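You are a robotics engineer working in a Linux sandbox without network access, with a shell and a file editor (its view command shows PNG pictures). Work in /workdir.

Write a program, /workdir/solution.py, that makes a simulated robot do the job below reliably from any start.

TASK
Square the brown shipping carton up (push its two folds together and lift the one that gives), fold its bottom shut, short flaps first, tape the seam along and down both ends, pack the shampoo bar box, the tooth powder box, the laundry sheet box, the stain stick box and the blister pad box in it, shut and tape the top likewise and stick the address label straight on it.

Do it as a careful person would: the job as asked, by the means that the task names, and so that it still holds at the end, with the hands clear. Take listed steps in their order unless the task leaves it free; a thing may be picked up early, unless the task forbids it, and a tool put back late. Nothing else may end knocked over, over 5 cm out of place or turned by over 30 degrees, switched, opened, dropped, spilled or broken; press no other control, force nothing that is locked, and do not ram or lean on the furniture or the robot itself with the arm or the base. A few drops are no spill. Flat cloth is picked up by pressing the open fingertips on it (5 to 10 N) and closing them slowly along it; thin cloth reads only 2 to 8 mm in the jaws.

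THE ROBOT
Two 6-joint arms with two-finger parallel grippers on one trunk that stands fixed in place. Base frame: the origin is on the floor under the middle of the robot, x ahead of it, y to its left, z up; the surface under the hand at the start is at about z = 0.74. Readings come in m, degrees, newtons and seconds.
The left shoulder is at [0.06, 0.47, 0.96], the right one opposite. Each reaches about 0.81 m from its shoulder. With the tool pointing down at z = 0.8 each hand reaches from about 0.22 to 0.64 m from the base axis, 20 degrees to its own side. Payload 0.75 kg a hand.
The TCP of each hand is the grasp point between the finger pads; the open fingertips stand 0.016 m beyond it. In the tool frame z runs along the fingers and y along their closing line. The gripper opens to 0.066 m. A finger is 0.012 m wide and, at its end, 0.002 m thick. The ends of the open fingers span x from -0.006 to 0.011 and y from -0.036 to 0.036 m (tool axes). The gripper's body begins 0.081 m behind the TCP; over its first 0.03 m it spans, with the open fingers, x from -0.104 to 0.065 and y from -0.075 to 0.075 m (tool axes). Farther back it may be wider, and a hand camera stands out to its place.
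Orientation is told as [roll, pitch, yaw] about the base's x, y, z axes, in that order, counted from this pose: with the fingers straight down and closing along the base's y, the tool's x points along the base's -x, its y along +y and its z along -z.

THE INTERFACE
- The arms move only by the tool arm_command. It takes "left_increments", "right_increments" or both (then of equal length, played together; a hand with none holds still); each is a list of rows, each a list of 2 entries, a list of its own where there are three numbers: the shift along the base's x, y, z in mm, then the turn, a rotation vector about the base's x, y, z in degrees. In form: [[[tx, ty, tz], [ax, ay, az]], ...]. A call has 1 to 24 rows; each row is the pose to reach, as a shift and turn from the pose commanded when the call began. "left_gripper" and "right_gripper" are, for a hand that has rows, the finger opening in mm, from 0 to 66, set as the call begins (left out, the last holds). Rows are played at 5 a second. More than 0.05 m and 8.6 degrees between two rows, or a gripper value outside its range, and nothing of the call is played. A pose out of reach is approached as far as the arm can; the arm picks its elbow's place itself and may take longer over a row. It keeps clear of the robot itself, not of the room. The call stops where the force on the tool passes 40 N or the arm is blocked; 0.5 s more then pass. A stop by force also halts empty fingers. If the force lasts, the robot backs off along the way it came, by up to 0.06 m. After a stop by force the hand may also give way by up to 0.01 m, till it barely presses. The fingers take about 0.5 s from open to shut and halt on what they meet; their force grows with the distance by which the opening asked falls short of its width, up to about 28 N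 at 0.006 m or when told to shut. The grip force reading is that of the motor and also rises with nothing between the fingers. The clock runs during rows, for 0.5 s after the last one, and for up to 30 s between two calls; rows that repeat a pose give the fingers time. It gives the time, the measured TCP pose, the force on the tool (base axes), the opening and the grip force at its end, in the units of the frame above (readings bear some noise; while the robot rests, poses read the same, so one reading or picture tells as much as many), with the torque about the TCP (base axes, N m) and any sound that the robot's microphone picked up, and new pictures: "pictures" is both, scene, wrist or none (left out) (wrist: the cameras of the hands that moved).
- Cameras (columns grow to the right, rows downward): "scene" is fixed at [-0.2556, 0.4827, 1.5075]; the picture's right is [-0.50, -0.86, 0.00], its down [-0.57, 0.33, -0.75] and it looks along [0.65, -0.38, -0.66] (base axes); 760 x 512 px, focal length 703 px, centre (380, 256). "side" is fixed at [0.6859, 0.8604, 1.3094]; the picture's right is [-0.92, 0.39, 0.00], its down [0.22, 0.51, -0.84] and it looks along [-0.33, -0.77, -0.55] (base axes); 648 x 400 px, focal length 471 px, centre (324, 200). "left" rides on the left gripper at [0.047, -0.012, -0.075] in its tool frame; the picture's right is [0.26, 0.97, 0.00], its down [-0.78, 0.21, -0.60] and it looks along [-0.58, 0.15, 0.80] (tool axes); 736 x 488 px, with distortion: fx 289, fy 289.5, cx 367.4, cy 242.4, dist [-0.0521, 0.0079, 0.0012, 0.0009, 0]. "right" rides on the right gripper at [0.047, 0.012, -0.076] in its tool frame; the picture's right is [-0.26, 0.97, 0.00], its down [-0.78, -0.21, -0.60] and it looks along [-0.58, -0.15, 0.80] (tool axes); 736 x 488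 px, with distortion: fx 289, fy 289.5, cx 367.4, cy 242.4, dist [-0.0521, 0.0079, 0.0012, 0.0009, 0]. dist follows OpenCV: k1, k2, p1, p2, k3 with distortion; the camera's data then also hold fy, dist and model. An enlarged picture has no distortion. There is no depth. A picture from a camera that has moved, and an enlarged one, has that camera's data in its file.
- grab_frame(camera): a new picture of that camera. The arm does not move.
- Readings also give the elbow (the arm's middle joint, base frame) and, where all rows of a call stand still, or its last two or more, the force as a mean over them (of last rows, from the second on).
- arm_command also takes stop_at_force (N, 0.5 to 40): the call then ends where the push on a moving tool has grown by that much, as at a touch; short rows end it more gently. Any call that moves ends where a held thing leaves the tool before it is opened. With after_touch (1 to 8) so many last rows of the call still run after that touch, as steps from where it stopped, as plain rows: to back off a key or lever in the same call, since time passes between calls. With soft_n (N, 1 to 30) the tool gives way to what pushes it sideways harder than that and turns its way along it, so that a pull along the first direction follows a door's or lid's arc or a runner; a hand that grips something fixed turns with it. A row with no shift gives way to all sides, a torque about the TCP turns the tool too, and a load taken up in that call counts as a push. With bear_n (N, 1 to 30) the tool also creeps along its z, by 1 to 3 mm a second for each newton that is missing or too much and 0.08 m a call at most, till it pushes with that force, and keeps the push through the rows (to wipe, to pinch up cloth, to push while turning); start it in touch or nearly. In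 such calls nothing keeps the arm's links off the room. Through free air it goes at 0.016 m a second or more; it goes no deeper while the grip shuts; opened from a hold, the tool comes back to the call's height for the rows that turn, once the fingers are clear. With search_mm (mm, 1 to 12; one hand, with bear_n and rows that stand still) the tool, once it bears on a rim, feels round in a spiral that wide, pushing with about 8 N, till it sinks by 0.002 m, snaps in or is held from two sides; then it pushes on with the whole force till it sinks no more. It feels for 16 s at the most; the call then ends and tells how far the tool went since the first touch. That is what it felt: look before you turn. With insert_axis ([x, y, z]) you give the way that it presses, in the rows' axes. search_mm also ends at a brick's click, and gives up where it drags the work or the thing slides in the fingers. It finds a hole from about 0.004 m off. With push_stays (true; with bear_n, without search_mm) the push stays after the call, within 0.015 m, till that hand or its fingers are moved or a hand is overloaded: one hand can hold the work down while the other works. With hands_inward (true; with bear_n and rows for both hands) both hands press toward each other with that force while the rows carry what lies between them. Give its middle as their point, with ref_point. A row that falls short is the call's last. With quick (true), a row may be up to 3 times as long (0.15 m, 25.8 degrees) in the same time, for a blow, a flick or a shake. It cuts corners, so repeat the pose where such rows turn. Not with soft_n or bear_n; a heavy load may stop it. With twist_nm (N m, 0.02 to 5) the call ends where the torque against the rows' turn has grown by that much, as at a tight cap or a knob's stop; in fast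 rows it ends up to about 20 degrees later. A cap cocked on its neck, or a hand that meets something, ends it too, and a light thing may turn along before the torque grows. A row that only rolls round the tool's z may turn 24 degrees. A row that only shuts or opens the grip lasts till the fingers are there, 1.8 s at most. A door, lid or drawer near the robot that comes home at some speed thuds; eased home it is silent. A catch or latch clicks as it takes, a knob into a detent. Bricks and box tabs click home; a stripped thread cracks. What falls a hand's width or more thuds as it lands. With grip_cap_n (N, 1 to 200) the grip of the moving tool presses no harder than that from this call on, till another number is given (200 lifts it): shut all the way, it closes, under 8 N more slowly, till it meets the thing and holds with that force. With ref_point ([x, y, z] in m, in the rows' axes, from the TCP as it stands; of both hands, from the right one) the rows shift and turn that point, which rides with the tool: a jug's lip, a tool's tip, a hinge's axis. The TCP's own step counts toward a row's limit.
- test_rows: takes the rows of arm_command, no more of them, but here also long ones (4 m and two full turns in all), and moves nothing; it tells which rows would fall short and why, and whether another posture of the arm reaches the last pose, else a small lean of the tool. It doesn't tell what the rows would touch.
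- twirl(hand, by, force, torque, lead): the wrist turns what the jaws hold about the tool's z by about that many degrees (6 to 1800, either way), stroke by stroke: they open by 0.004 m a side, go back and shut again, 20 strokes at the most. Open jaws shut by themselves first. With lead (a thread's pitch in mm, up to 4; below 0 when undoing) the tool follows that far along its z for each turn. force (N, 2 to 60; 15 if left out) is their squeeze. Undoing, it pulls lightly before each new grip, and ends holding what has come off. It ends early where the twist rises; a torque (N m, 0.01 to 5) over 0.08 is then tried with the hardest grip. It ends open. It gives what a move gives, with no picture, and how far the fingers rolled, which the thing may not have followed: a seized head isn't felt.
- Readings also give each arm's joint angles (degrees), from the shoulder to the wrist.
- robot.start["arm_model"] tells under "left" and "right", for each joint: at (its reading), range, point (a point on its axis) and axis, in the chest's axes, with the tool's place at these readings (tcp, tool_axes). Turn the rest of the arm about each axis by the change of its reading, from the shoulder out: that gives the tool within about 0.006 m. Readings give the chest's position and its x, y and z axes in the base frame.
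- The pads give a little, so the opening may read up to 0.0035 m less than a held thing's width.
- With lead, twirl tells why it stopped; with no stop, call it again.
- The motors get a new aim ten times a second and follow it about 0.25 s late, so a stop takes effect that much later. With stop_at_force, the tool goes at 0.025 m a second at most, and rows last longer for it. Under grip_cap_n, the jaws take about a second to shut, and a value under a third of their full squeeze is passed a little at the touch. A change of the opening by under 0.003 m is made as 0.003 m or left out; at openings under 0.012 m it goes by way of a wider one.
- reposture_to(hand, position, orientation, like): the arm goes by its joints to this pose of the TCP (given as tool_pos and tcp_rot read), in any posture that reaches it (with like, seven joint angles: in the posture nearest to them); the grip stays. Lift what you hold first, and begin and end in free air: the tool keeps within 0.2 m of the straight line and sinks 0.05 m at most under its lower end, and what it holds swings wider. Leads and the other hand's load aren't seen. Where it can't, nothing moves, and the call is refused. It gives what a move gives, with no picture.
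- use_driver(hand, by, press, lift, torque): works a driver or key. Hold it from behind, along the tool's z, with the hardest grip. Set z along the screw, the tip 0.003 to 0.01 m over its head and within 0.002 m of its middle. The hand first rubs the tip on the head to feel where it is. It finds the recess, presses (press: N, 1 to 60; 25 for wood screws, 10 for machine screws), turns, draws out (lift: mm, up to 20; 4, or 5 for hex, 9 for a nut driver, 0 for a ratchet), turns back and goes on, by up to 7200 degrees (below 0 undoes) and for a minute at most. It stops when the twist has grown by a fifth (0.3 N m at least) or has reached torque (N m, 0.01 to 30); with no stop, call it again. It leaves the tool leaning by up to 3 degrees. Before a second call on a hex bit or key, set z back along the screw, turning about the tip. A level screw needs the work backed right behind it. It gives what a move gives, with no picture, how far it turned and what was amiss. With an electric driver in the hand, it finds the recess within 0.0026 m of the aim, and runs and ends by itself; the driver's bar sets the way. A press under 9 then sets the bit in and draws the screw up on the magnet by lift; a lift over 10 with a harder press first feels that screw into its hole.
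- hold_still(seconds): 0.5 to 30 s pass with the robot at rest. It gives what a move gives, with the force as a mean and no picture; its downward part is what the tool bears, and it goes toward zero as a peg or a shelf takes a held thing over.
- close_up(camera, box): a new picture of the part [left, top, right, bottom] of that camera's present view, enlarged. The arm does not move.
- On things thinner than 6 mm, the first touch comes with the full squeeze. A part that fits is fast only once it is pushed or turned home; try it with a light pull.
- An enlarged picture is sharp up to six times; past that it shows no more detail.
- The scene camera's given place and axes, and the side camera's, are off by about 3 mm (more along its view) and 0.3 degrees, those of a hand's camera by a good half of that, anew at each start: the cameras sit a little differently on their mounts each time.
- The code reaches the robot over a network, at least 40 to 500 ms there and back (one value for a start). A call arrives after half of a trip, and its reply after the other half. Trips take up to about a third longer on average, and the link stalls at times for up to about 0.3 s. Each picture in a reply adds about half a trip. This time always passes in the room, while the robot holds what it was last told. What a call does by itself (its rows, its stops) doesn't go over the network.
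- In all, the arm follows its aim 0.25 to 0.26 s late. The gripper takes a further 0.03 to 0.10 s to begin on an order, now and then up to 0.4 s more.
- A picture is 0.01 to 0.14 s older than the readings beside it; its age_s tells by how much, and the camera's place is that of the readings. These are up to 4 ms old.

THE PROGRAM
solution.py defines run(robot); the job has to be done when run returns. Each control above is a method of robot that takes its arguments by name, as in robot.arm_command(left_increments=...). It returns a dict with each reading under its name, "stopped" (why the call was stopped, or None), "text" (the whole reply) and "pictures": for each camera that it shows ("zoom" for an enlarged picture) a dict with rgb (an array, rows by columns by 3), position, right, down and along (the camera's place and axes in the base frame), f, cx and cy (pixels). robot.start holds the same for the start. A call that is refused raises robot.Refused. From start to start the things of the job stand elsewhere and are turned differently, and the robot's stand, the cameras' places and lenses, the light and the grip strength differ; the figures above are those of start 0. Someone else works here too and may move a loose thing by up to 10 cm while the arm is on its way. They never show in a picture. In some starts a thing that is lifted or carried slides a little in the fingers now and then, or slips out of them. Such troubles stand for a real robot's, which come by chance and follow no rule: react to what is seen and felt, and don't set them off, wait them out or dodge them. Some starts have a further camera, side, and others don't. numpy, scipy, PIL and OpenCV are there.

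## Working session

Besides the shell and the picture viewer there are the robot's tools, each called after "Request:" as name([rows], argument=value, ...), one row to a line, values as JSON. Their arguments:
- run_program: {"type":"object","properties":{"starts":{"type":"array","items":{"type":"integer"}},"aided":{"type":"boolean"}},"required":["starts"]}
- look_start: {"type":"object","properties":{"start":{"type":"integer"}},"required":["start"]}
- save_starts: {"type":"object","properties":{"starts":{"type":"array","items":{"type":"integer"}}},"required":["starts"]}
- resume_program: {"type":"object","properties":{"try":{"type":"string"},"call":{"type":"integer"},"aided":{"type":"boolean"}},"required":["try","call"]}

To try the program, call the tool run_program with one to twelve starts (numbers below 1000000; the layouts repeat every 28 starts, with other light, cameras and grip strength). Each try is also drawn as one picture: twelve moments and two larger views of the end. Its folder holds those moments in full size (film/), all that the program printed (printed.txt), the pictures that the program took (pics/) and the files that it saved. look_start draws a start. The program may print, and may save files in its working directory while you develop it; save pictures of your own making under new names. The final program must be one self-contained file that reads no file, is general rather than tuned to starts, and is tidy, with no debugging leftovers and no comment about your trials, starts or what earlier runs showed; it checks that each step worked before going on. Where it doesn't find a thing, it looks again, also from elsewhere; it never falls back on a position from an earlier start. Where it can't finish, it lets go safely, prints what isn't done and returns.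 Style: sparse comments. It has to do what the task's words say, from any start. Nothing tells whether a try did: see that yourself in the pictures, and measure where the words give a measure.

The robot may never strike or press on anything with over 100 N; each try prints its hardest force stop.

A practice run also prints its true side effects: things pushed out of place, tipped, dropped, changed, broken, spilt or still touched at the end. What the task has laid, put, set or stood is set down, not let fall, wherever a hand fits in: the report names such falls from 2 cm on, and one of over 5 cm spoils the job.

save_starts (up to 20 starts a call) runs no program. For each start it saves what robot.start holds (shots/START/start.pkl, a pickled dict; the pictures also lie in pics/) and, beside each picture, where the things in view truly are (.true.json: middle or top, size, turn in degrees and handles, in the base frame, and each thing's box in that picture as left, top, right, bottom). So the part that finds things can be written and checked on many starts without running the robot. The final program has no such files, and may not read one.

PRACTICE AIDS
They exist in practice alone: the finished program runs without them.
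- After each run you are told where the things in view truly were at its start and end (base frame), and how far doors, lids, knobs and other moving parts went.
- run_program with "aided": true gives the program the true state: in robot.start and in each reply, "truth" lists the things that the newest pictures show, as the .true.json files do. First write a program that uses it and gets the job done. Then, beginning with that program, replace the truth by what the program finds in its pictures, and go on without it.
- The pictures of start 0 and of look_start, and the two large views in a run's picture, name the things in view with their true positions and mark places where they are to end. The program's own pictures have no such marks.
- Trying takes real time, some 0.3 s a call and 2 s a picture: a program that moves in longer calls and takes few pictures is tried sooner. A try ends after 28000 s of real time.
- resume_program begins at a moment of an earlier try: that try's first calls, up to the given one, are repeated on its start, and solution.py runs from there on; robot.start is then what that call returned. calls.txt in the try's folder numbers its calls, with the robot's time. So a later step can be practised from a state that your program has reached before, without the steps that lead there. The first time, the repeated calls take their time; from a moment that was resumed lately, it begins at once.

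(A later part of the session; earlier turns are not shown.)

```bash
cd /workdir; cat src/n_pack.py src/o_job.py; cat exp/dev.py exp/nohelp.py
```

```text
LABEL_SPOT = level(0, -0.04, TOP, 180)


def stowed(carton, box, grip, end, roll):
    """Where the hand sets a box down in the carton: in a corner, leaning by `roll`, or across the others."""
    pose = Pose((0, 0, 0), rot(X, roll) if end else rot(Z, 22))
    body = pose @ grip @ BODY
    low, high = body.min(0), body.max(0)
    along = np.clip(end * (0.105 - box.size[0] / 2 - 0.005 * (end > 0)), -0.108 - low[0], 0.108 - high[0])
    floor = -0.045 if end else -0.01
    return carton.pose @ pose.moved((along, -(low[1] + high[1]) / 2, floor - Block(pose, box.size).corners()[:, 2].min())) @ grip


def by_label(turn, dip, back=0.0, up=0.0):
    """The hand at the label's near end, in the label's frame."""
    return tip_at(vec(-0.039 - back, 0, up), rot(Y, dip) @ turn)


def on_label(spot, along, up=0.0):
    return spot @ tip_at(vec(along, 0, up), hand(180, 47, 180), -0.0025)


def find_held_label(view, pinch):
    """How far the label's pinched end is off the place and axes given, and by how much the label is turned in its plane."""
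    def fitted(turn):
        held = lambda x: pinch @ Pose(x[:3] / 1000, rot(Y, x[4]) @ rot(Z, turn + x[3]))
        fit = Fit([view], lambda x: [LABEL.at(held(x) @ Pose(0.042 * X))], vec(15, 15, 3, 12, 3),
                  weigh((range(DARK), -1), ([WHITE], 1), ([BARE, DARK], -0.5)), 25, 0.006)
        fit.off = pinch.R @ fit.x[:3] / 1000, turn + fit.x[3]
        return fit

    fit = best_of(map(fitted, (0, 17, -17, 34, -34)), 0.6, 25)
    return fit and fit.off


class Packing(Turning):
    def stow(self, box, grip, end, roll):
        arm = self.left

        def entry():
            inside, (way, side, _) = stowed(self.carton, box, grip, end, roll), self.carton.pose.R.T
            mouth = inside.moved((0.865 - inside.p[2]) * Z - 0.003 * np.sign(roll) * side)
            overs = [mouth.moved(0.115 * Z).turned(side, -lean).moved(-0.0012 * lean * way * (end > 0)) for lean in range(0, 25, 4)]
            return inside, mouth, next((p for p in overs if arm.chain.solve(p)[1] > 12), overs[-1])

        self.move(arm.drawn_in(arm.goal.moved((0.97 - arm.goal.p[2]) * Z)))
        self.swing(entry()[2])
        self.settle(arm, within=0.002)
        self.glance()
        inside, mouth, over = entry()
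        self.move([over, mouth], speed=0.1)
        self.move(inside.moved(0.04 * Z), speed=0.06)
        self.set_down(arm, inside, min(jaws_for(box), box.size[1] + 0.013))
        self.move([inside.moved(0.04 * Z), mouth, over], speed=0.12)

    def is_packed(self, name):
        """Whether the box shows inside the carton."""
        middle = self.carton.pose.p
        self.swing(self.facing(self.left, middle + (0, 0.02, 0.23), middle), grip={"left": 66}, rest=1)
        floor = self.carton.pose @ grid(np.arange(-0.115, 0.116, 0.003), np.arange(-0.08, 0.081, 0.003), [-0.01])
        return np.sum(self.picture("left").kinds_at(floor) == BOXES[name][0]) > 15

    def pack(self, name):
        self.zones = [Block((0, 0, 0), (0.33, 0.33, 0.1)).at(self.place)]
        for _ in range(5):
            if name in self.find_boxes():
                break
            way = self.handy(name, self.boxes[name])
            if way:
                self.pick(self.left, name, *way)
                self.stow(*way, *STOWAGE[name][2:])
                break
            if not self.put_aside([name]):
                raise Trouble(f"the {name} box can't be taken")
        if not self.is_packed(name):
            raise Trouble(f"the {name} box is not in the carton")
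        del self.boxes[name]

    def take_label(self, spot):
        """Pinch the label's free end and peel it off."""
        arm, best = self.right, None
        self.see_label()
        way, blocks = self.label.R[:, 0], [b.at(self.gun) for b in GUN_HULL] + [self.carton.hull()]
        for yaw, roll, dip in grid(range(-40, 41, 10), (90, -90), (20, 28, 36, 44)):
            turn = rot(Z, yaw) @ hand(0, 0, roll)
            grasp = self.label @ by_label(turn, dip, 0.003, 0.005)
            poses = [grasp, grasp.moved(-0.035 * way), grasp.moved(0.1 * Z - 0.035 * way), spot @ by_label(turn, 25, 0.07), spot @ by_label(turn, 20, 0, 0.1)]
            worth = min(arm.ease(poses), 15, *(1000 * arm.room(p, 0.03, blocks)[0] for p in poses[:2])) - 0.1 * abs(yaw) - 0.3 * dip
            if not best or worth > best[0]:
                best = worth, turn, grasp
        _, self.label_turn, grasp = best
        arm.point = vec(0.0025, 0, 0.016)
        self.swing(right=grasp.moved(0.1 * Z - 0.035 * way), grip={"right": 30})
        self.move(right=grasp.moved(-0.035 * way))
        self.settle(arm, tries=2)
        self.move(right=grasp, speed=0.04)
        self.move(grip={"right": 0}, rest=4)
        arm.cargo = "label"
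        self.move(right=[grasp.moved(0.015 * Z - 0.01 * way), grasp.moved(0.05 * Z - 0.03 * way)], speed=0.035)
        self.move(right=grasp.moved(0.12 * Z - 0.03 * way), speed=0.06)

    def line_up_label(self):
        """Hang the label over its spot, look at it and set it straight. Gives the spot, and where the hand has to aim."""
        target = self.carton.pose @ LABEL_SPOT
        over = lambda up: target @ by_label(self.label_turn, 20, -0.018, up)
        post = lambda x: self.facing(self.left, target.p + (x, 0.1, 0.17), target.p + 0.05 * Z)
        self.swing(post(-0.02), over(0.11), grip={"left": 66}, speed=0.12, rest=1)
        target = spot = self.glance().pose @ LABEL_SPOT
        pinch = spot @ Pose((-0.021, 0, 0.08), rot(Y, 33))
        for k in range(4):
            self.move(right=over(0.08), speed=0.06, rest=1)
            self.settle(self.right)
            view = self.picture("left")
            seen = find_held_label(view, pinch)
            if seen:
                shift, turn = seen[0] * (1, 1, 0), seen[1]
                target, self.label_turn = target.moved(-shift), rot(Z, -turn) @ self.label_turn
                if norm(shift) < 0.005 and abs(turn) < 2.5:
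                    break
            elif k and share_of([view], LABEL.at(pinch @ Pose(0.042 * X)), WHITE, BARE) < 0.15:
                self.right.empty()
                raise Trouble("the label is not in the hand")
            else:
                self.swing(post(0.025 * k), rest=1)
        return spot, target

    def is_labelled(self):
        return share_of(self.look(self.carton.pose.p), LABEL.at(self.carton.pose @ LABEL_SPOT), WHITE, BARE) > 0.5

    def lay_label(self):
        """Lay the label beside the tape, far end first, and hold that end down while the fingers leave the other."""
        if not self.right.cargo:
            if self.label_turn is not None and self.is_labelled():
                return
            self.take_label(self.carton.pose @ LABEL_SPOT)
        spot, target = self.line_up_label()
        at = lambda back, up, dip: target @ by_label(self.label_turn, dip, back, up)
        self.touch_with((-0.0025, 0, 0.016), (0.0025, 0, 0.016))
        self.swing(on_label(spot, 0.1, 0.07), grip={"left": 50})
        self.move(right=[at(-0.018, 0.052, 20), at(-0.012, 0.04, 21), at(-0.005, 0.025, 23), at(0, 0.008, 25)], speed=0.03)
        self.move([on_label(spot, 0.045, 0.03), on_label(spot, 0.045)], speed=0.06)
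        self.move(push={"left": -5 * Z})
        self.right.empty()
        self.move(right=at(0, 0.013, 25), grip={"right": 12}, rest=2)
        self.move(right=at(0.025, 0.013, 25), speed=0.02)
        self.move(right=[at(0.07, 0.03, 25), at(0.1, 0.12, 25)], speed=0.06)

    def press_label(self):
        spot = self.carton.pose @ LABEL_SPOT
        if not self.left.push.any():
            self.swing(on_label(spot, 0.045, 0.02), grip={"left": 50})
        for along, jaws in ((0.015, 50), (-0.015, 50), (-0.045, 50), (-0.045, 0), (-0.015, 0), (0.015, 0), (0.045, 0)):
            self.move(self.left.goal.moved(0.015 * Z), push={"left": 0})
            self.move(on_label(spot, along, 0.015), grip={"left": jaws})
            self.move(on_label(spot, along), push={"left": -6 * Z}, speed=0.04)
        self.move(self.left.goal.moved(0.08 * Z), push={"left": 0})
        self.see_carton()
        if not self.is_labelled():
            raise Trouble("the label is not on the carton")
class Job(Packing):
    def __init__(self, robot):
        super().__init__(robot)
        self.squaring = cycle(SQUARING)
        self.gun_place, self.grip, self.label_turn = None, HANGING, None

    def steps(self):
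        def closing(side):
            return [(f"fold the {side}'s short flaps", self.fold_short), (f"bend the {side}'s long flaps in", self.break_long),
                    (f"shut the {side}", self.shut_long), (f"tape the {side}'s first half", self.tape_half),
                    ("turn the carton", partial(self.shove, -180)), (f"tape the {side}'s second half", self.tape_half)]

        return [("learn the arms", self.learn_arms), ("find the things", self.survey), ("make room", self.make_room),
                ("square the carton up", self.square), ("stand it on end", self.stand), *closing("bottom"),
                ("lay the carton over", self.lay_over), ("set it upright", self.set_upright),
                *[(f"pack the {name} box", partial(self.pack, name)) for name in STOWAGE], *closing("top"),
                ("lay the label on", self.lay_label), ("press it down", self.press_label)]

    def open_free_hands(self, jaws):
        free = [name for name, arm in self.arms.items() if not arm.cargo]
        if free:
            self.move(grip=dict.fromkeys(free, jaws), rest=2, may_stop=True, grip_cap_n=200)

    def back_off(self):
        """Take the hands away from whatever they touch."""
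        self.move(push=each(0), rest=2, may_stop=True)
        for arm in self.arms.values():
            if arm.cargo not in (None, "label") and arm.width < 0.012:
                if arm.cargo == "gun":
                    self.gun_fell, self.gun = True, level(*(arm.pose @ self.grip.p)[:2], GUN_LEVEL, self.gun.yaw)
                arm.empty()
        self.open_free_hands(50)
        ways = []
        for arm in self.arms.values():
            back = arm.goal.moved((0.01 * Z - 0.03 * arm.goal.R[:, 2]) * (arm.goal.p[2] < 1.02))
            rise = max(np.clip(back.p[2] + 0.1, 0.98, 1.1) - back.p[2], 0)
            ways.append([back, arm.drawn_in(back.moved(rise * Z))])
        if self.move(*ways, speed=0.08, may_stop=True):
            self.left.make_sure()
            self.right.make_sure()

    def unload(self):
        """Put back what the hands hold."""
        for arm in self.arms.values():
            if arm.cargo == "gun":
                self.put_gun()
            if arm.cargo in self.boxes:
                self.put_down(arm, self.boxes[arm.cargo])

    def recover(self, before):
        """Free the hands and see how things stand. The carton may still be as it was before the step."""
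        self.back_off()
        self.unload()
        if self.carton:
            try:
                self.see_carton(skew=15 if self.flat else 5, flaps=15, others=[before] if before else [])
            except Trouble:
                self.carton = None if self.flat else self.carton
                raise
        if self.gun_fell:
            self.see_gun()
            if self.gun_place and np.any(np.array(self.gun.gap(self.gun_place)) > (0.02, 10)):
                self.take_gun()
                self.put_gun()
            self.gun_fell = False

    def attempt(self, step):
        """Gives None once the step has worked, else what went wrong last."""
        before = self.carton
        for k in range(5):
            try:
                if k:
                    self.recover(before)
                step()
                return None
            except (Trouble, self.robot.Refused) as trouble:
                why = str(trouble)
        return why

    def let_go(self):
        """Put back what the hands hold, or else lower it till it rests."""
        with suppress(Trouble, self.robot.Refused):
            self.back_off()
            self.unload()
        for arm in self.arms.values():
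            if arm.cargo:
                self.move(**{arm.name: arm.goal.moved((TABLE + 0.03 - arm.goal.p[2]) * Z)}, speed=0.025, may_stop=True, stop_at_force=20)
                arm.empty()
        self.back_off()

    def work(self):
        steps = self.steps()
        for k, (_, step) in enumerate(steps):
            why = self.attempt(step)
            if why:
                with suppress(self.robot.Refused):
                    self.let_go()
                print(f"Gave up: {why}. Not done:", "; ".join(what for what, _ in steps[k:]))
                return


def run(robot):
    Job(robot).work()
import json, pickle, time, sys, base64, copy, traceback
from scipy.optimize import least_squares
T0 = time.time()
LOG = open('log.txt', 'w')
HELP, UNTIL, STATES = True, None, {}
def log(*a):
    print(*a, file=LOG, flush=True)
np.set_printoptions(precision=4, suppress=True, linewidth=200)
def r1(v, k=1): return np.round(np.array(v) * k, 1).tolist()
def r0(v, k=1): return np.round(np.array(v) * k).astype(int).tolist()
def brief(o):
    if isinstance(o, tuple): return 'share %.2f' % o[3]
    p = getattr(o, 'pose', o)
    return '%s/%.0f' % (r0(p.p, 1000), p.yaw) + (' corner %.0f flaps %s' % (o.corner, r0(o.upper)) if isinstance(o, Carton) else '')
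def caller():
    f = sys._getframe(2)
    while f.f_code.co_name in ('move', 'both', 'swing', 'settle', 'feel', 'unwind', 'carry_gun', '<lambda>', 'watch'): f = f.f_back
    return '%s:%d' % (f.f_code.co_name, f.f_lineno - f.f_code.co_firstlineno)
class Spy:
    def __init__(s, robot): s.r = robot; s.start = robot.start; s.Refused = robot.Refused; s.n = 0; s.truth = {}; s.age = {}; s.last = robot.start; s.note(robot.start)
    def note(s, r):
        for t in r.get('truth') or []:
            k = t['name'].replace('brown shipping carton', 'C').strip(); s.truth[k] = t; s.age[k] = s.n
        if 'left_tool_pos' in r: s.last = r
    def __getattr__(s, name):
        def f(**k):
            r = getattr(s.r, name)(**k); s.n += 1; s.note(r)
            return r
        return f
class Dev(Job):
    def __init__(s, robot):
        spy = Spy(robot)
        if STATES:
            spy.start = dict(robot.start, pictures={c: spy.grab_frame(camera=c)['pictures'][c] for c in ('scene', 'side')})
        super().__init__(spy); s.truth = s.robot.truth; s.states = {}; s.err = vec(0, 0, 0); s.cases = []; s.k0 = 0
        for name in ('find_flat', 'find_carton', 'find_box', 'find_gun', 'find_label', 'calibrate', 'find_held_gun'): globals()[name] = s.checked(name, globals()[name])
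        held = find_held_label
        def told(view, pinch):
            got = held(view, pinch); log('  held label', got and (r0(got[0], 1000), r1(got[1]))); s.keep('find_held_label', [view], (pinch,), {}, None)
            return got
        globals()['find_held_label'] = told
        plain = share_of
        def logged(views, block, *colours):
            got = plain(views, block, *colours); who = sys._getframe(1).f_code.co_name
            if who in ('still_there', 'take_gun', 'is_labelled', 'line_up_label'): log('  share', who, '%.2f' % got)
            return got
        globals()['share_of'] = logged
        if STATES: s.thaw(STATES[min(STATES, key=lambda k: norm(s.fixed['scene'].pose.p - k))])
    def freeze(s):
        arms = {h: {k: v for k, v in vars(a).items() if k not in ('chain', 'told', 'q', 'width', 'force')} for h, a in s.arms.items()}
        own = {k: v for k, v in vars(s).items() if k not in ('robot', 'arms', 'left', 'right', 'fixed', 'states', 'cases', 'truth', 'bare', 'last_view')}
        def plain(v):
            if isinstance(v, (Pose, Block, Carton)): return (type(v).__name__, plain(vars(v)))
            if isinstance(v, np.ndarray): return ('arr', v.tolist())
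            if isinstance(v, dict): return {k: plain(x) for k, x in v.items()}
            if isinstance(v, (list, tuple)): return [plain(x) for x in v]
            return v.item() if isinstance(v, np.generic) else v
        bare = base64.b64encode(np.packbits(s.bare)).decode() if hasattr(s, 'bare') else None
        return plain(dict(arms=arms, own=own, n=s.robot.n, truth=s.truth, bare=bare, cam=s.fixed['scene'].pose.p))
    def thaw(s, state):
        def back(v):
            if isinstance(v, tuple):
                if v[0] == 'arr': return np.array(v[1])
                o = object.__new__(globals()[v[0]]); vars(o).update(back(v[1])); return o
            if isinstance(v, dict): return {k: back(x) for k, x in v.items()}
            return [back(x) for x in v] if isinstance(v, list) else v
        state = back(state)
        for h, a in s.arms.items(): vars(a).update(state['arms'][h])
        vars(s).update(state['own']); s.robot.n += state['n']
        if state['bare']: s.bare = np.unpackbits(np.frombuffer(base64.b64decode(state['bare']), np.uint8))[:len(Plan.XS) * len(Plan.YS)].reshape(len(Plan.XS), -1) > 0
        for k, v in state['truth'].items(): s.truth.setdefault(k, v); s.robot.age.setdefault(k, 0)
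    def steps(s):
        all = super().steps()
        def wrapped(k, what, step):
            def f():
                s.k0 = k; s.states[s.robot.n] = s.freeze()
                log('==== [%d] %d %s t=%.0f rt=%.0f' % (s.robot.n, k, what, s.robot.last['t'], time.time() - T0)); s.done()
                try: step()
                except (Trouble, s.robot.Refused) as e:
                    log('!!!! [%d] %s: %s' % (s.robot.n, what, str(e)[:200])); raise
            return f
        return [(what, wrapped(k, what, step)) for k, (what, step) in enumerate(all)][s.k0:UNTIL]
    def show(s, tag='', hands=HANDS):
        r = s.robot.last
        out = '[%d] %s %s' % (s.robot.n, tag, r.get('stopped') or '')
        for h in hands:
            a = s.arms[h]; p = a.pose
            out += ' | %s %s d=%s r=%s F=%s w=%.1f q=%s' % (h[0], r0(p.p, 1000), r1(-a.lag, 1000), r1(rotvec(p.R @ a.goal.R.T)), r0(r[h + '_ft_force']), a.width * 1000, r0(a.q))
        out += ' # ' + s.state()
        if s.right.cargo == 'gun': out += s.t_roller()
        extra = [l for l in r['text'].split('\n') if l and not l.startswith(('left_', 'right_', 'chest', 't:', 'stop', 'truth')) and 'joints allow' not in l]
        if extra: out += ' || ' + ' | '.join(extra)[:200]
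        log(out.replace(', ', ' '))
    def move(s, left=None, right=None, **k):
        try: return super().move(left, right, **k)
        finally: s.show(caller(), [h for h, p in zip(HANDS, (left, right)) if p is not None or h in (k.get('grip') or {}) or h in (k.get('push') or {})])
    def is_packed(s, name):
        got = super().is_packed(name); v = s.last_view; t = s.truth.get(name + ' box'); C = s.carton.pose
        floor = C @ grid(np.arange(-0.115, 0.116, 0.003), np.arange(-0.08, 0.081, 0.003), [-0.01])
        p = t and C.inv() @ (np.array(t['centre']) + s.err); want = bool(t and abs(p[0]) < 0.12 and abs(p[1]) < 0.085)
        log('  packed', name, got, np.bincount(v.kinds_at(floor), minlength=12).tolist(), t and (r0(p, 1000), t['yaw'], t.get('tilt')), 'BAD' * bool(got != want))
        return want if HELP and t else got
    def tape_wall(s, rise):
        before = s.rips; super().tape_wall(rise); log('  wall rips', s.rips - before)
    def see_tape(s):
        got = super().see_tape(); log('NOTE' if got.any() and sys._getframe(1).f_lineno - sys._getframe(1).f_code.co_firstlineno > 10 else ' ', 'tape', ''.join('#.'[int(b)] for b in got))
        return got
    def pull_in(s, arm, name, far):
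        log('NOTE pull', name, arm.name, r0(s.boxes[name].pose.p, 1000), r0(far, 1000)); super().pull_in(arm, name, far)
    def recover(s, before):
        log('==== [%d] %d recover t=%.0f rt=%.0f' % (s.robot.n, s.k0, s.robot.last['t'], time.time() - T0)); s.look(hands=())
        try: super().recover(before)
        except (Trouble, s.robot.Refused) as e:
            log('!!!! [%d] recover: %s' % (s.robot.n, str(e)[:200])); raise
    def picture(s, *a, **k):
        v = super().picture(*a, **k); v.n = s.robot.n; s.last_view = v
        return v
    def state(s):
        T = s.truth; end = 'top' if s.k0 > 12 else 'bottom'
        out = 'f=' + '/'.join('%.0f' % T['C %s %s flap' % (k, end)]['now'] if 'C %s %s flap' % (k, end) in T else '?' for k in ('front', 'right', 'back', 'left'))
        if 'C left wall' in T: out += ' c=%.0f' % T['C left wall']['now']
        if 'C' in T: t = T['C']; out += ' C=%s/%d/%d' % (r0(t['centre'], 1000), t['yaw'], t.get('tilt', 0))
        return out
    def true_flat(s):
        th = s.truth
        if 'C' in th and s.robot.age['C'] >= s.robot.n - 6 or 'C left wall' not in th: t = th['C']; F = level(*t['centre'][:2], 0.74, t['yaw'])
        else: t = th['C left wall']; R = rot(Z, heading(t['axis']) + 90); F = Pose(vec(*t['centre'][:2], 0.74) + 0.035 * R[:, 0], R)
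        return F @ Pose((0.085, 0, 0))
    def true_carton(s, guess):
        T = {k: t for k, t in s.truth.items() if s.robot.age[k] > s.robot.n - 4}; names = ['front', 'right', 'back', 'left']
        th = next((t['now'] if 'back' not in k else 180 - t['now'] for k, t in T.items() if k.endswith('wall')), s.truth['C left wall']['now'])
        best = None
        for S in (np.eye(3), rot(Z, 180), rot(X, 180), rot(Y, 180)):
            def make(x): return Carton(Pose(guess.pose.p + x[:3], from_rotvec(x[3:]) @ guess.pose.R @ S), th)
            def res(x):
                c, out = make(x), []
                for k, n in enumerate(names):
                    t = T.get('C' if k == 0 else 'C %s wall' % n)
                    if t: out += list(c.hinge(k) @ vec(0, CARD / 2, -(HALF_SHORT if k % 2 else HALF_LONG)) - t['centre'])
                    for end, w in ((1, 'bottom'), (-1, 'top')):
                        t = T.get('C %s %s flap' % (n, w))
                        if t: out += list(c.hinge(k, end) @ Pose((0, CARD / 2, 0), rot(X, t['now'])) @ vec(0, 0, FLAP / 2) - t['centre'])
                return np.r_[out, x[3:] * 1e-4]
            f = least_squares(res, np.zeros(6), x_scale=[.001] * 3 + [1] * 3, max_nfev=8)
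            if best is None or f.cost < best[0].cost: best = f, make(f.x), S
        f, c, S = best
        ang = {e: [s.truth.get('C %s %s flap' % (n, w), {'now': 0})['now'] for n in names] for e, w in ((1, 'bottom'), (-1, 'top'))}
        order = [(0, -1, 0), (1, 0, 0), (0, 1, 0), (-1, 0, 0)]
        perm = [order.index(tuple(np.rint(S @ o).astype(int))) for o in order]; e = int(round(S[2, 2]))
        return Carton(Pose(c.pose.p, c.pose.R @ S), th if e > 0 else 180 - th, np.array(ang[e])[perm], np.array(ang[-e])[perm])
    def checked(s, name, f):
        def g(views, *a, **k):
            t0 = time.process_time(); got = f(views, *a, **k); dt = time.process_time() - t0
            want, what, T = None, name, s.truth
            if not T: log('  see', name, 'NONE' if not got else brief(got)); s.keep(name, views if isinstance(views, list) else [views], a[:2], k, None) if name != 'calibrate' else None; return got
            if name == 'calibrate':
                F = s.true_flat(); s.err = (got[0].p - F.p)
                log('  cal', r1(s.err, 1000), r1(got[0].yaw - F.yaw), 'share %.2f' % got[3], [r1(o) for o in got[1].values()]); s.keep(name, views, (None, a[1]), k, F)
                return got
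            if name == 'find_held_gun':
                want = s.true_held(); s.keep(name, [views], a, k, want)
                tell = lambda H: '%s/%.0f/%.0f' % (r0(H.p, 1000), np.degrees(np.arctan2(-H.R[0, 0], H.R[2, 0])), np.degrees(np.arcsin(H.R[1, 0])))
                e = got and want and a[0].R @ (got @ ROLLER - want @ ROLLER)
                log('  see held', got and tell(got), 'true', want and tell(want), 'roller err', got and want and r0(e, 1000), '%.1fs' % dt)
                return want if HELP and want and (not got or norm(e) > 0.015) else got
            if name == 'find_flat': want = s.true_flat()
            if name == 'find_carton': want = s.true_carton(a[0])
            if name == 'find_gun' and 'red tape gun' in T: t = T['red tape gun']; want = level(*t['centre'], t['yaw'])
            if name == 'find_label' and 'address label' in T: t = T['address label']; want = level(*t['centre'], t['yaw'] + 90)
            if name == 'find_box':
                what = k.get('name') or a[0]; t = T.get(what + ' box'); near = a[1] if len(a) > 1 else None
                if t: want = Block(level(*t['centre'], t['yaw'] + (180 if near and abs(wrap(t['yaw'] - near.pose.yaw)) > 90 else 0)), BOXES[what][1])
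            s.keep(name, views, a[:2], k, want)
            if want is None: log('  see', what, 'no truth', bool(got)); return got
            want = copy.copy(want); P = lambda o: getattr(o, 'pose', o)
            if isinstance(want, Pose): want = want.moved(s.err)
            else: want.pose = want.pose.moved(s.err)
            out = '  see %s %s/%.0f ' % (what, r0(P(want).p, 1000), P(want).yaw); bad = not got
            if got:
                d, turn = P(got).p - P(want).p, wrap(P(got).yaw - P(want).yaw, 180 if name == 'find_box' else 360)
                out += 'err %s/%.1f' % (r1(d, 1000), turn); bad = norm(d) > 0.015 or abs(turn) > 8
                if name == 'find_carton': out += ' corner %.0f(%.0f) flaps %s(%s)' % (got.corner, want.corner, r0(got.upper), r0(want.upper))
            log(out, 'BAD' if got and bad else 'NONE' if bad else '', '%.1fs' % dt)
            return want if bad and HELP and (name != 'find_carton' or norm(rotvec(want.pose.R.T @ a[0].pose.R) * (abs(a[0].pose.R[2]) < 0.5)) < 15) else got
        return g
    def keep(s, name, views, a, k, want):
        def plain(v):
            if isinstance(v, (Pose, Block, Carton)): return (type(v).__name__, {k: plain(x) for k, x in vars(v).items()})
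            if isinstance(v, dict): return {k: plain(x) for k, x in v.items()}
            return [plain(x) for x in v] if isinstance(v, (list, tuple)) else v
        meta = [{k: plain(x) for k, x in vars(v).items() if k in ('n', 'name', 'pose', 'slack', 'table', 'hidden', 'q', 'mount')} for v in views]
        s.cases.append(dict(f=name, step=s.k0, views=meta, a=plain(a), k=plain(k), want=plain(want), err=s.err, truth=dict(s.truth)))
    def done(s):
        pickle.dump(s.states, open('states.pkl', 'wb')); pickle.dump(s.cases, open('cases.pkl', 'wb'))
    def t_roller(s):
        g = s.truth.get('red tape gun')
        if not g or s.robot.age['red tape gun'] < s.robot.n or not s.carton: return ''
        H = s.true_held(); L = s.carton.pose.inv() @ s.right.pose @ H
        return ' held=%s/%.0f/%.0f roller=%s' % (r0(H.p, 1000), np.degrees(np.arctan2(-H.R[0, 0], H.R[2, 0])), np.degrees(np.arcsin(H.R[1, 0])), r0(L @ ROLLER - TOP * Z, 1000))
    def true_held(s):
        g = s.truth.get('red tape gun')
        if not g or s.robot.age['red tape gun'] < s.robot.n - 4: return None
        P = s.right.pose; c = P.inv() @ (np.array(g['centre']) + s.err); a = P.R.T @ unit(np.array(g['centre']) - g['handles'][0])
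        dip, side = np.degrees(np.arctan2(-a[0], a[2])), np.degrees(np.arcsin(a[1])) - 9.9
        return Pose(c, aim(toward(0, dip), Y).T @ rot(Z, side))
def run(robot):
    d = Dev(robot)
    try: d.work()
    except Exception: log(traceback.format_exc()); print('CRASH')
    finally: d.states[d.robot.n] = d.freeze(); d.done(); log('end', d.robot.n, d.robot.last['t'], time.time() - T0)
HELP = False
```

```bash
cd /workdir; cat tools/strip.py; cat tools/cases.py; cat tools/ev.sh; ls runs/073_start82264 | head -20; ls tools
```

```text
"""strip.py RUN STEPS [STARTS]: the unfolded seam after the steps"""
import sys; A=sys.argv[1:]
__name__='x'; exec(open('/workdir/tools/cases.py').read())
def unfold(views,C,each=False):
    ys=np.arange(-0.05,0.05,0.001); W=LONG/2+CARD
    faces=[(grid([-W],np.arange(-TOP,TOP,0.001),ys)[:,[0,2,1]],-X),(grid(np.arange(-W,W,0.001),ys,[TOP]),Z),(grid([W],np.arange(TOP,-TOP,-0.001),ys)[:,[0,2,1]],X)]
    out=[]
    for pts,n in faces:
        P_=(C.pose@pts).reshape(-1,len(ys),3); mid=P_.mean((0,1)); n=C.pose.R@n
        def worth(v):
            d=v.pose.p-mid; return (unit(d)@n)*v.f[0]/norm(d)*np.mean(v.kinds_at(P_)<DARK)**2
        v=max(views,key=worth); out.append(v.sample(v.rgb,v.project(P_))); out.append(np.full((2,len(ys),3),255,np.uint8))
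    return np.vstack(out).transpose(1,0,2)[...,::-1].copy()
if __name__=='x':
    rows=[]; steps=list(map(int,A[1].split(',')))
    for s in (A[2:] or ['*']):
        last={}
        for c in cases([(int(A[0]),s)],'find_carton'):
            if c['step'] in steps: last[c['tag'].split('#')[0],c['step']]=c
        for (tag,step),c in last.items():
            V=c['views'](); C=find_carton(V,*c['a'],**c['k']) or c['want']
            im=unfold(V,C); cv2.putText(im,'%s s%d'%(tag[4:],step),(2,12),0,0.45,(255,255,255),1)
            for k in range(-6,7): cv2.line(im,(111+123+20*k,96),(111+123+20*k,100),(255,255,255))
            for k in range(1,6):
                for x in (109-20*k,360+20*k): cv2.line(im,(x,96),(x,100),(255,255,255))
            rows.append(np.pad(im,((0,3),(0,6),(0,0))))
    tile(rows,len(steps) if len(steps)<4 else 4)
"""Replays finder calls of runs: cases(RUNS) yields dicts with views, a, k, want."""
exec(open('/workdir/tools/lib.py').read())
def r0(v,k=1): return np.round(np.array(v)*k).astype(int).tolist()
def back(v):
    if isinstance(v,tuple) and v and v[0] in('Pose','Block','Carton'):
        o=object.__new__(globals()[v[0]]); vars(o).update({k:back(x) for k,x in v[1].items()}); return o
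    if isinstance(v,dict): return {k:back(x) for k,x in v.items()}
    return [back(x) for x in v] if isinstance(v,list) else v
def cases(runs,f=None):
    for r in runs:
        for d in sorted(glob.glob('/workdir/runs/%03d_start%s'%((r,'*') if isinstance(r,int) else r))):
            if not os.path.exists(d+'/cases.pkl'): continue
            calls=[int(l.split()[0]) for l in open(d+'/calls.txt') if 'grab' in l or 'close' in l]
            pics=[p for p in sorted(glob.glob(d+'/pics/*.png'),key=lambda p:int(os.path.basename(p).split('_')[0])) if '/000_' not in p]
            where=dict(zip(calls[::-1],pics[::-1])); cache={}
            for i,c in enumerate(pickle.load(open(d+'/cases.pkl','rb'))):
                if f and c['f']!=f: continue
                def views(c=c,where=where,cache=cache):
                    out=[]
                    for m in c['views']:
                        key=m['n'],tuple(np.round(m['table'])),m['slack']
                        if key not in cache:
                            if len(cache)>20: cache.clear()
                            v=load(where[m['n']]); vars(v).update({k:back(x) if k in('pose','mount') else x for k,x in m.items()}); v.path=where[m['n']]; cache[key]=v
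                        out.append(cache[key])
                    return out
                want=back(c['want'])
                if want is not None and c['f'] not in('find_held_gun','calibrate'):
                    if isinstance(want,Pose): want=want.moved(c['err'])
                    else: want.pose=want.pose.moved(c['err'])
                yield dict(c,views=views,a=back(c['a']),k=back(c['k']),want=want,tag='%s#%d s%d'%(d.split('/')[-1].replace('_start','/'),i,c['step']))
P=lambda o:getattr(o,'pose',o)
def judge(c,got):
    w=c['want']
    if w is None: return 'notruth' if not got else 'notruth found %s'%r0(P(got).p,1000),0
    if not got: return 'NONE',99
    d,t=P(got).p-P(w).p,wrap(P(got).yaw-P(w).yaw,180 if c['f']=='find_box' else 360)
    return '%s/%.0f'%(r0(d,1000),t),max(1000*norm(d),1.5*abs(t))
def show(c,got,blocks,cols=3,scale=0.6,kinds=False,crop=None,path='/workdir/view/m.png'):
    imgs=[]
    for v in c['views']():
        for img in [v.rgb[...,::-1].copy()]+([PAL[v.kinds]] if kinds else []):
            if c['want'] is not None: draw(v,blocks(c['want']),img,(0,255,0))
            if got: draw(v,blocks(got),img,(255,0,255))
            if crop:
                p=P(c['want'] or got).p; px=v.project(p); h=int(crop*v.f[0]/max(v.depth(p),0.05))+5
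                if v.depth(p)<0 or (px<0).any() or (px>v.size).any(): continue
                img=cv2.resize(cv2.getRectSubPix(img,(2*h,2*h),tuple(map(float,px))),(300,300),interpolation=cv2.INTER_CUBIC)
            imgs.append(img)
    tile(imgs,cols,path,1 if crop else scale)
if __name__=='__main__':
    f=sys.argv[1]; errs=[]; t0=time.time()
    for c in cases([int(r) if r.isdigit() else (int(r.split('/')[0]),r.split('/')[1]) for r in sys.argv[2:]],f):
        got=globals()[f](c['views'](),*c['a'],**c['k']); s,e=judge(c,got)
        if c['want'] is not None: errs.append(e)
        if e>float(os.environ.get('E',7)): print(c['tag'],c['k'].get('name') or (c['a'][0] if f=='find_box' else ''),len(c['views']()),s)
    print(f,len(errs),'median %.1f'%np.median(errs),'p90 %.1f'%np.percentile(errs,90),'%.0fs'%(time.time()-t0))
#!/bin/bash
# ev.sh RUN [STARTS]: the steps, troubles and bad sightings
cd /workdir; r=$1; shift; for d in $(if [ $# = 0 ]; then ls -d runs/$(printf %03d $r)_start*; else for s in $@; do echo runs/$(printf %03d $r)_start$s; done; fi); do echo "--- $d"; 
awk '/^====/{step=$2" "$3" "$(NF-1)" "$NF; steps=steps" "$3; next} /^!!!!|BAD|NONE|Error|^  File|^end|^  cal|^NOTE/{print "   ("step")", $0} END{print "   steps:" steps}' $d/log.txt | sed -e 's/(the readings are.*//' -e 's/; the commanded.*//' -e 's/, / /g' | cut -c1-${W:-170}; done
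calls.txt
cases.pkl
film
film.png
log.txt
pics
printed.txt
solution.py
states.pkl
an1.py
an2.py
an3.py
an4.py
an5.py
an6.py
an7.py
cases.py
ckpt.py
colstat.py
colstat2.py
d_cal.py
d_close.py
d_fork.py
d_fork2.py
d_fork3.py
d_gun.py
d_gun2.py
d_gun3.py
d_pick.py
d_slot.py
d_stand.py
d_tape.py
d_tape2.py
d_twist.py
d_wall.py
ends.py
ev.sh
felt.py
fq.py
last.sh
layouts.py
layouts2.py
layouts3.py
lg.sh
lib.py
maps.py
mkworld.py
mock.py
mockall.sh
mont.py
pic.py
pics.py
plane.py
raw.py
rect.py
servo2.py
st.sh
stiff.py
strip.py
sub.py
t_cal.py
t_find.py
t_gunlift.py
t_held.py
t_ik.py
t_keep.py
t_lab.py
t_lab2.py
t_lab3.py
tape.py
tri.py
world.json
zm.sh
```

```bash
cd /workdir; cat tools/lib.py | head -30; time python tools/strip.py 73 8,10,21,23 82264 827694 161817 863277 175953 179066 261851 937190 625570 534650
```

```text
import sys,pickle,json,glob,os,time,numpy as np
for f in sorted(glob.glob('/workdir/src/*.py')):
    if os.path.basename(f)[0]<=os.environ.get('UPTO','z'): exec(compile(open(f).read(),f,'exec'))
np.set_printoptions(precision=2,suppress=True,linewidth=220)
PAL=np.array([(170,200,210),(255,255,255),(40,90,150),(0,140,255),(0,0,255),(0,255,255),(0,200,0),(200,200,0),(255,0,0),(255,0,255),(30,30,30),(90,90,90)],np.uint8)
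def load(path):
    path=path.replace('.png','').replace('.json','')
    p=json.load(open(path+'.json')); p['rgb']=cv2.imread(path+'.png')[...,::-1].copy()
    return View(p,path.split('_')[-1])
def draw(v,blocks,img=None,col=(0,0,255),scale=1):
    if img is None: img=cv2.resize(v.rgb[...,::-1],None,fx=scale,fy=scale,interpolation=cv2.INTER_CUBIC)
    for b in blocks:
        c=b.corners()
        if v.depth(c).min()<0.01: continue
        px=np.round(((v.project(c)+0.5)*scale-0.5)*16).astype(np.int32)
        for a in range(8):
            for bit in(1,2,4):
                if not a&bit: cv2.line(img,tuple(px[a].tolist()),tuple(px[a+bit].tolist()),col,1,cv2.LINE_AA,4)
    return img
def tile(imgs,cols,path='/workdir/view/m.png',scale=1):
    if scale!=1: imgs=[cv2.resize(i,None,fx=scale,fy=scale,interpolation=cv2.INTER_AREA) for i in imgs]
    h=max(i.shape[0] for i in imgs); w=max(i.shape[1] for i in imgs); rows=-(-len(imgs)//cols)
    out=np.zeros((rows*h,cols*w,3),np.uint8)
    for k,i in enumerate(imgs): out[k//cols*h:k//cols*h+i.shape[0],k%cols*w:k%cols*w+i.shape[1]]=i
    cv2.imwrite(path,out)
IDS=sorted(int(x) for x in os.listdir('/workdir/shots'))
def truth(n):
    th={}
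    for m in IDS:
        if m%28==n%28:
real	0m18.259s
user	0m18.026s
sys	0m0.694s
```

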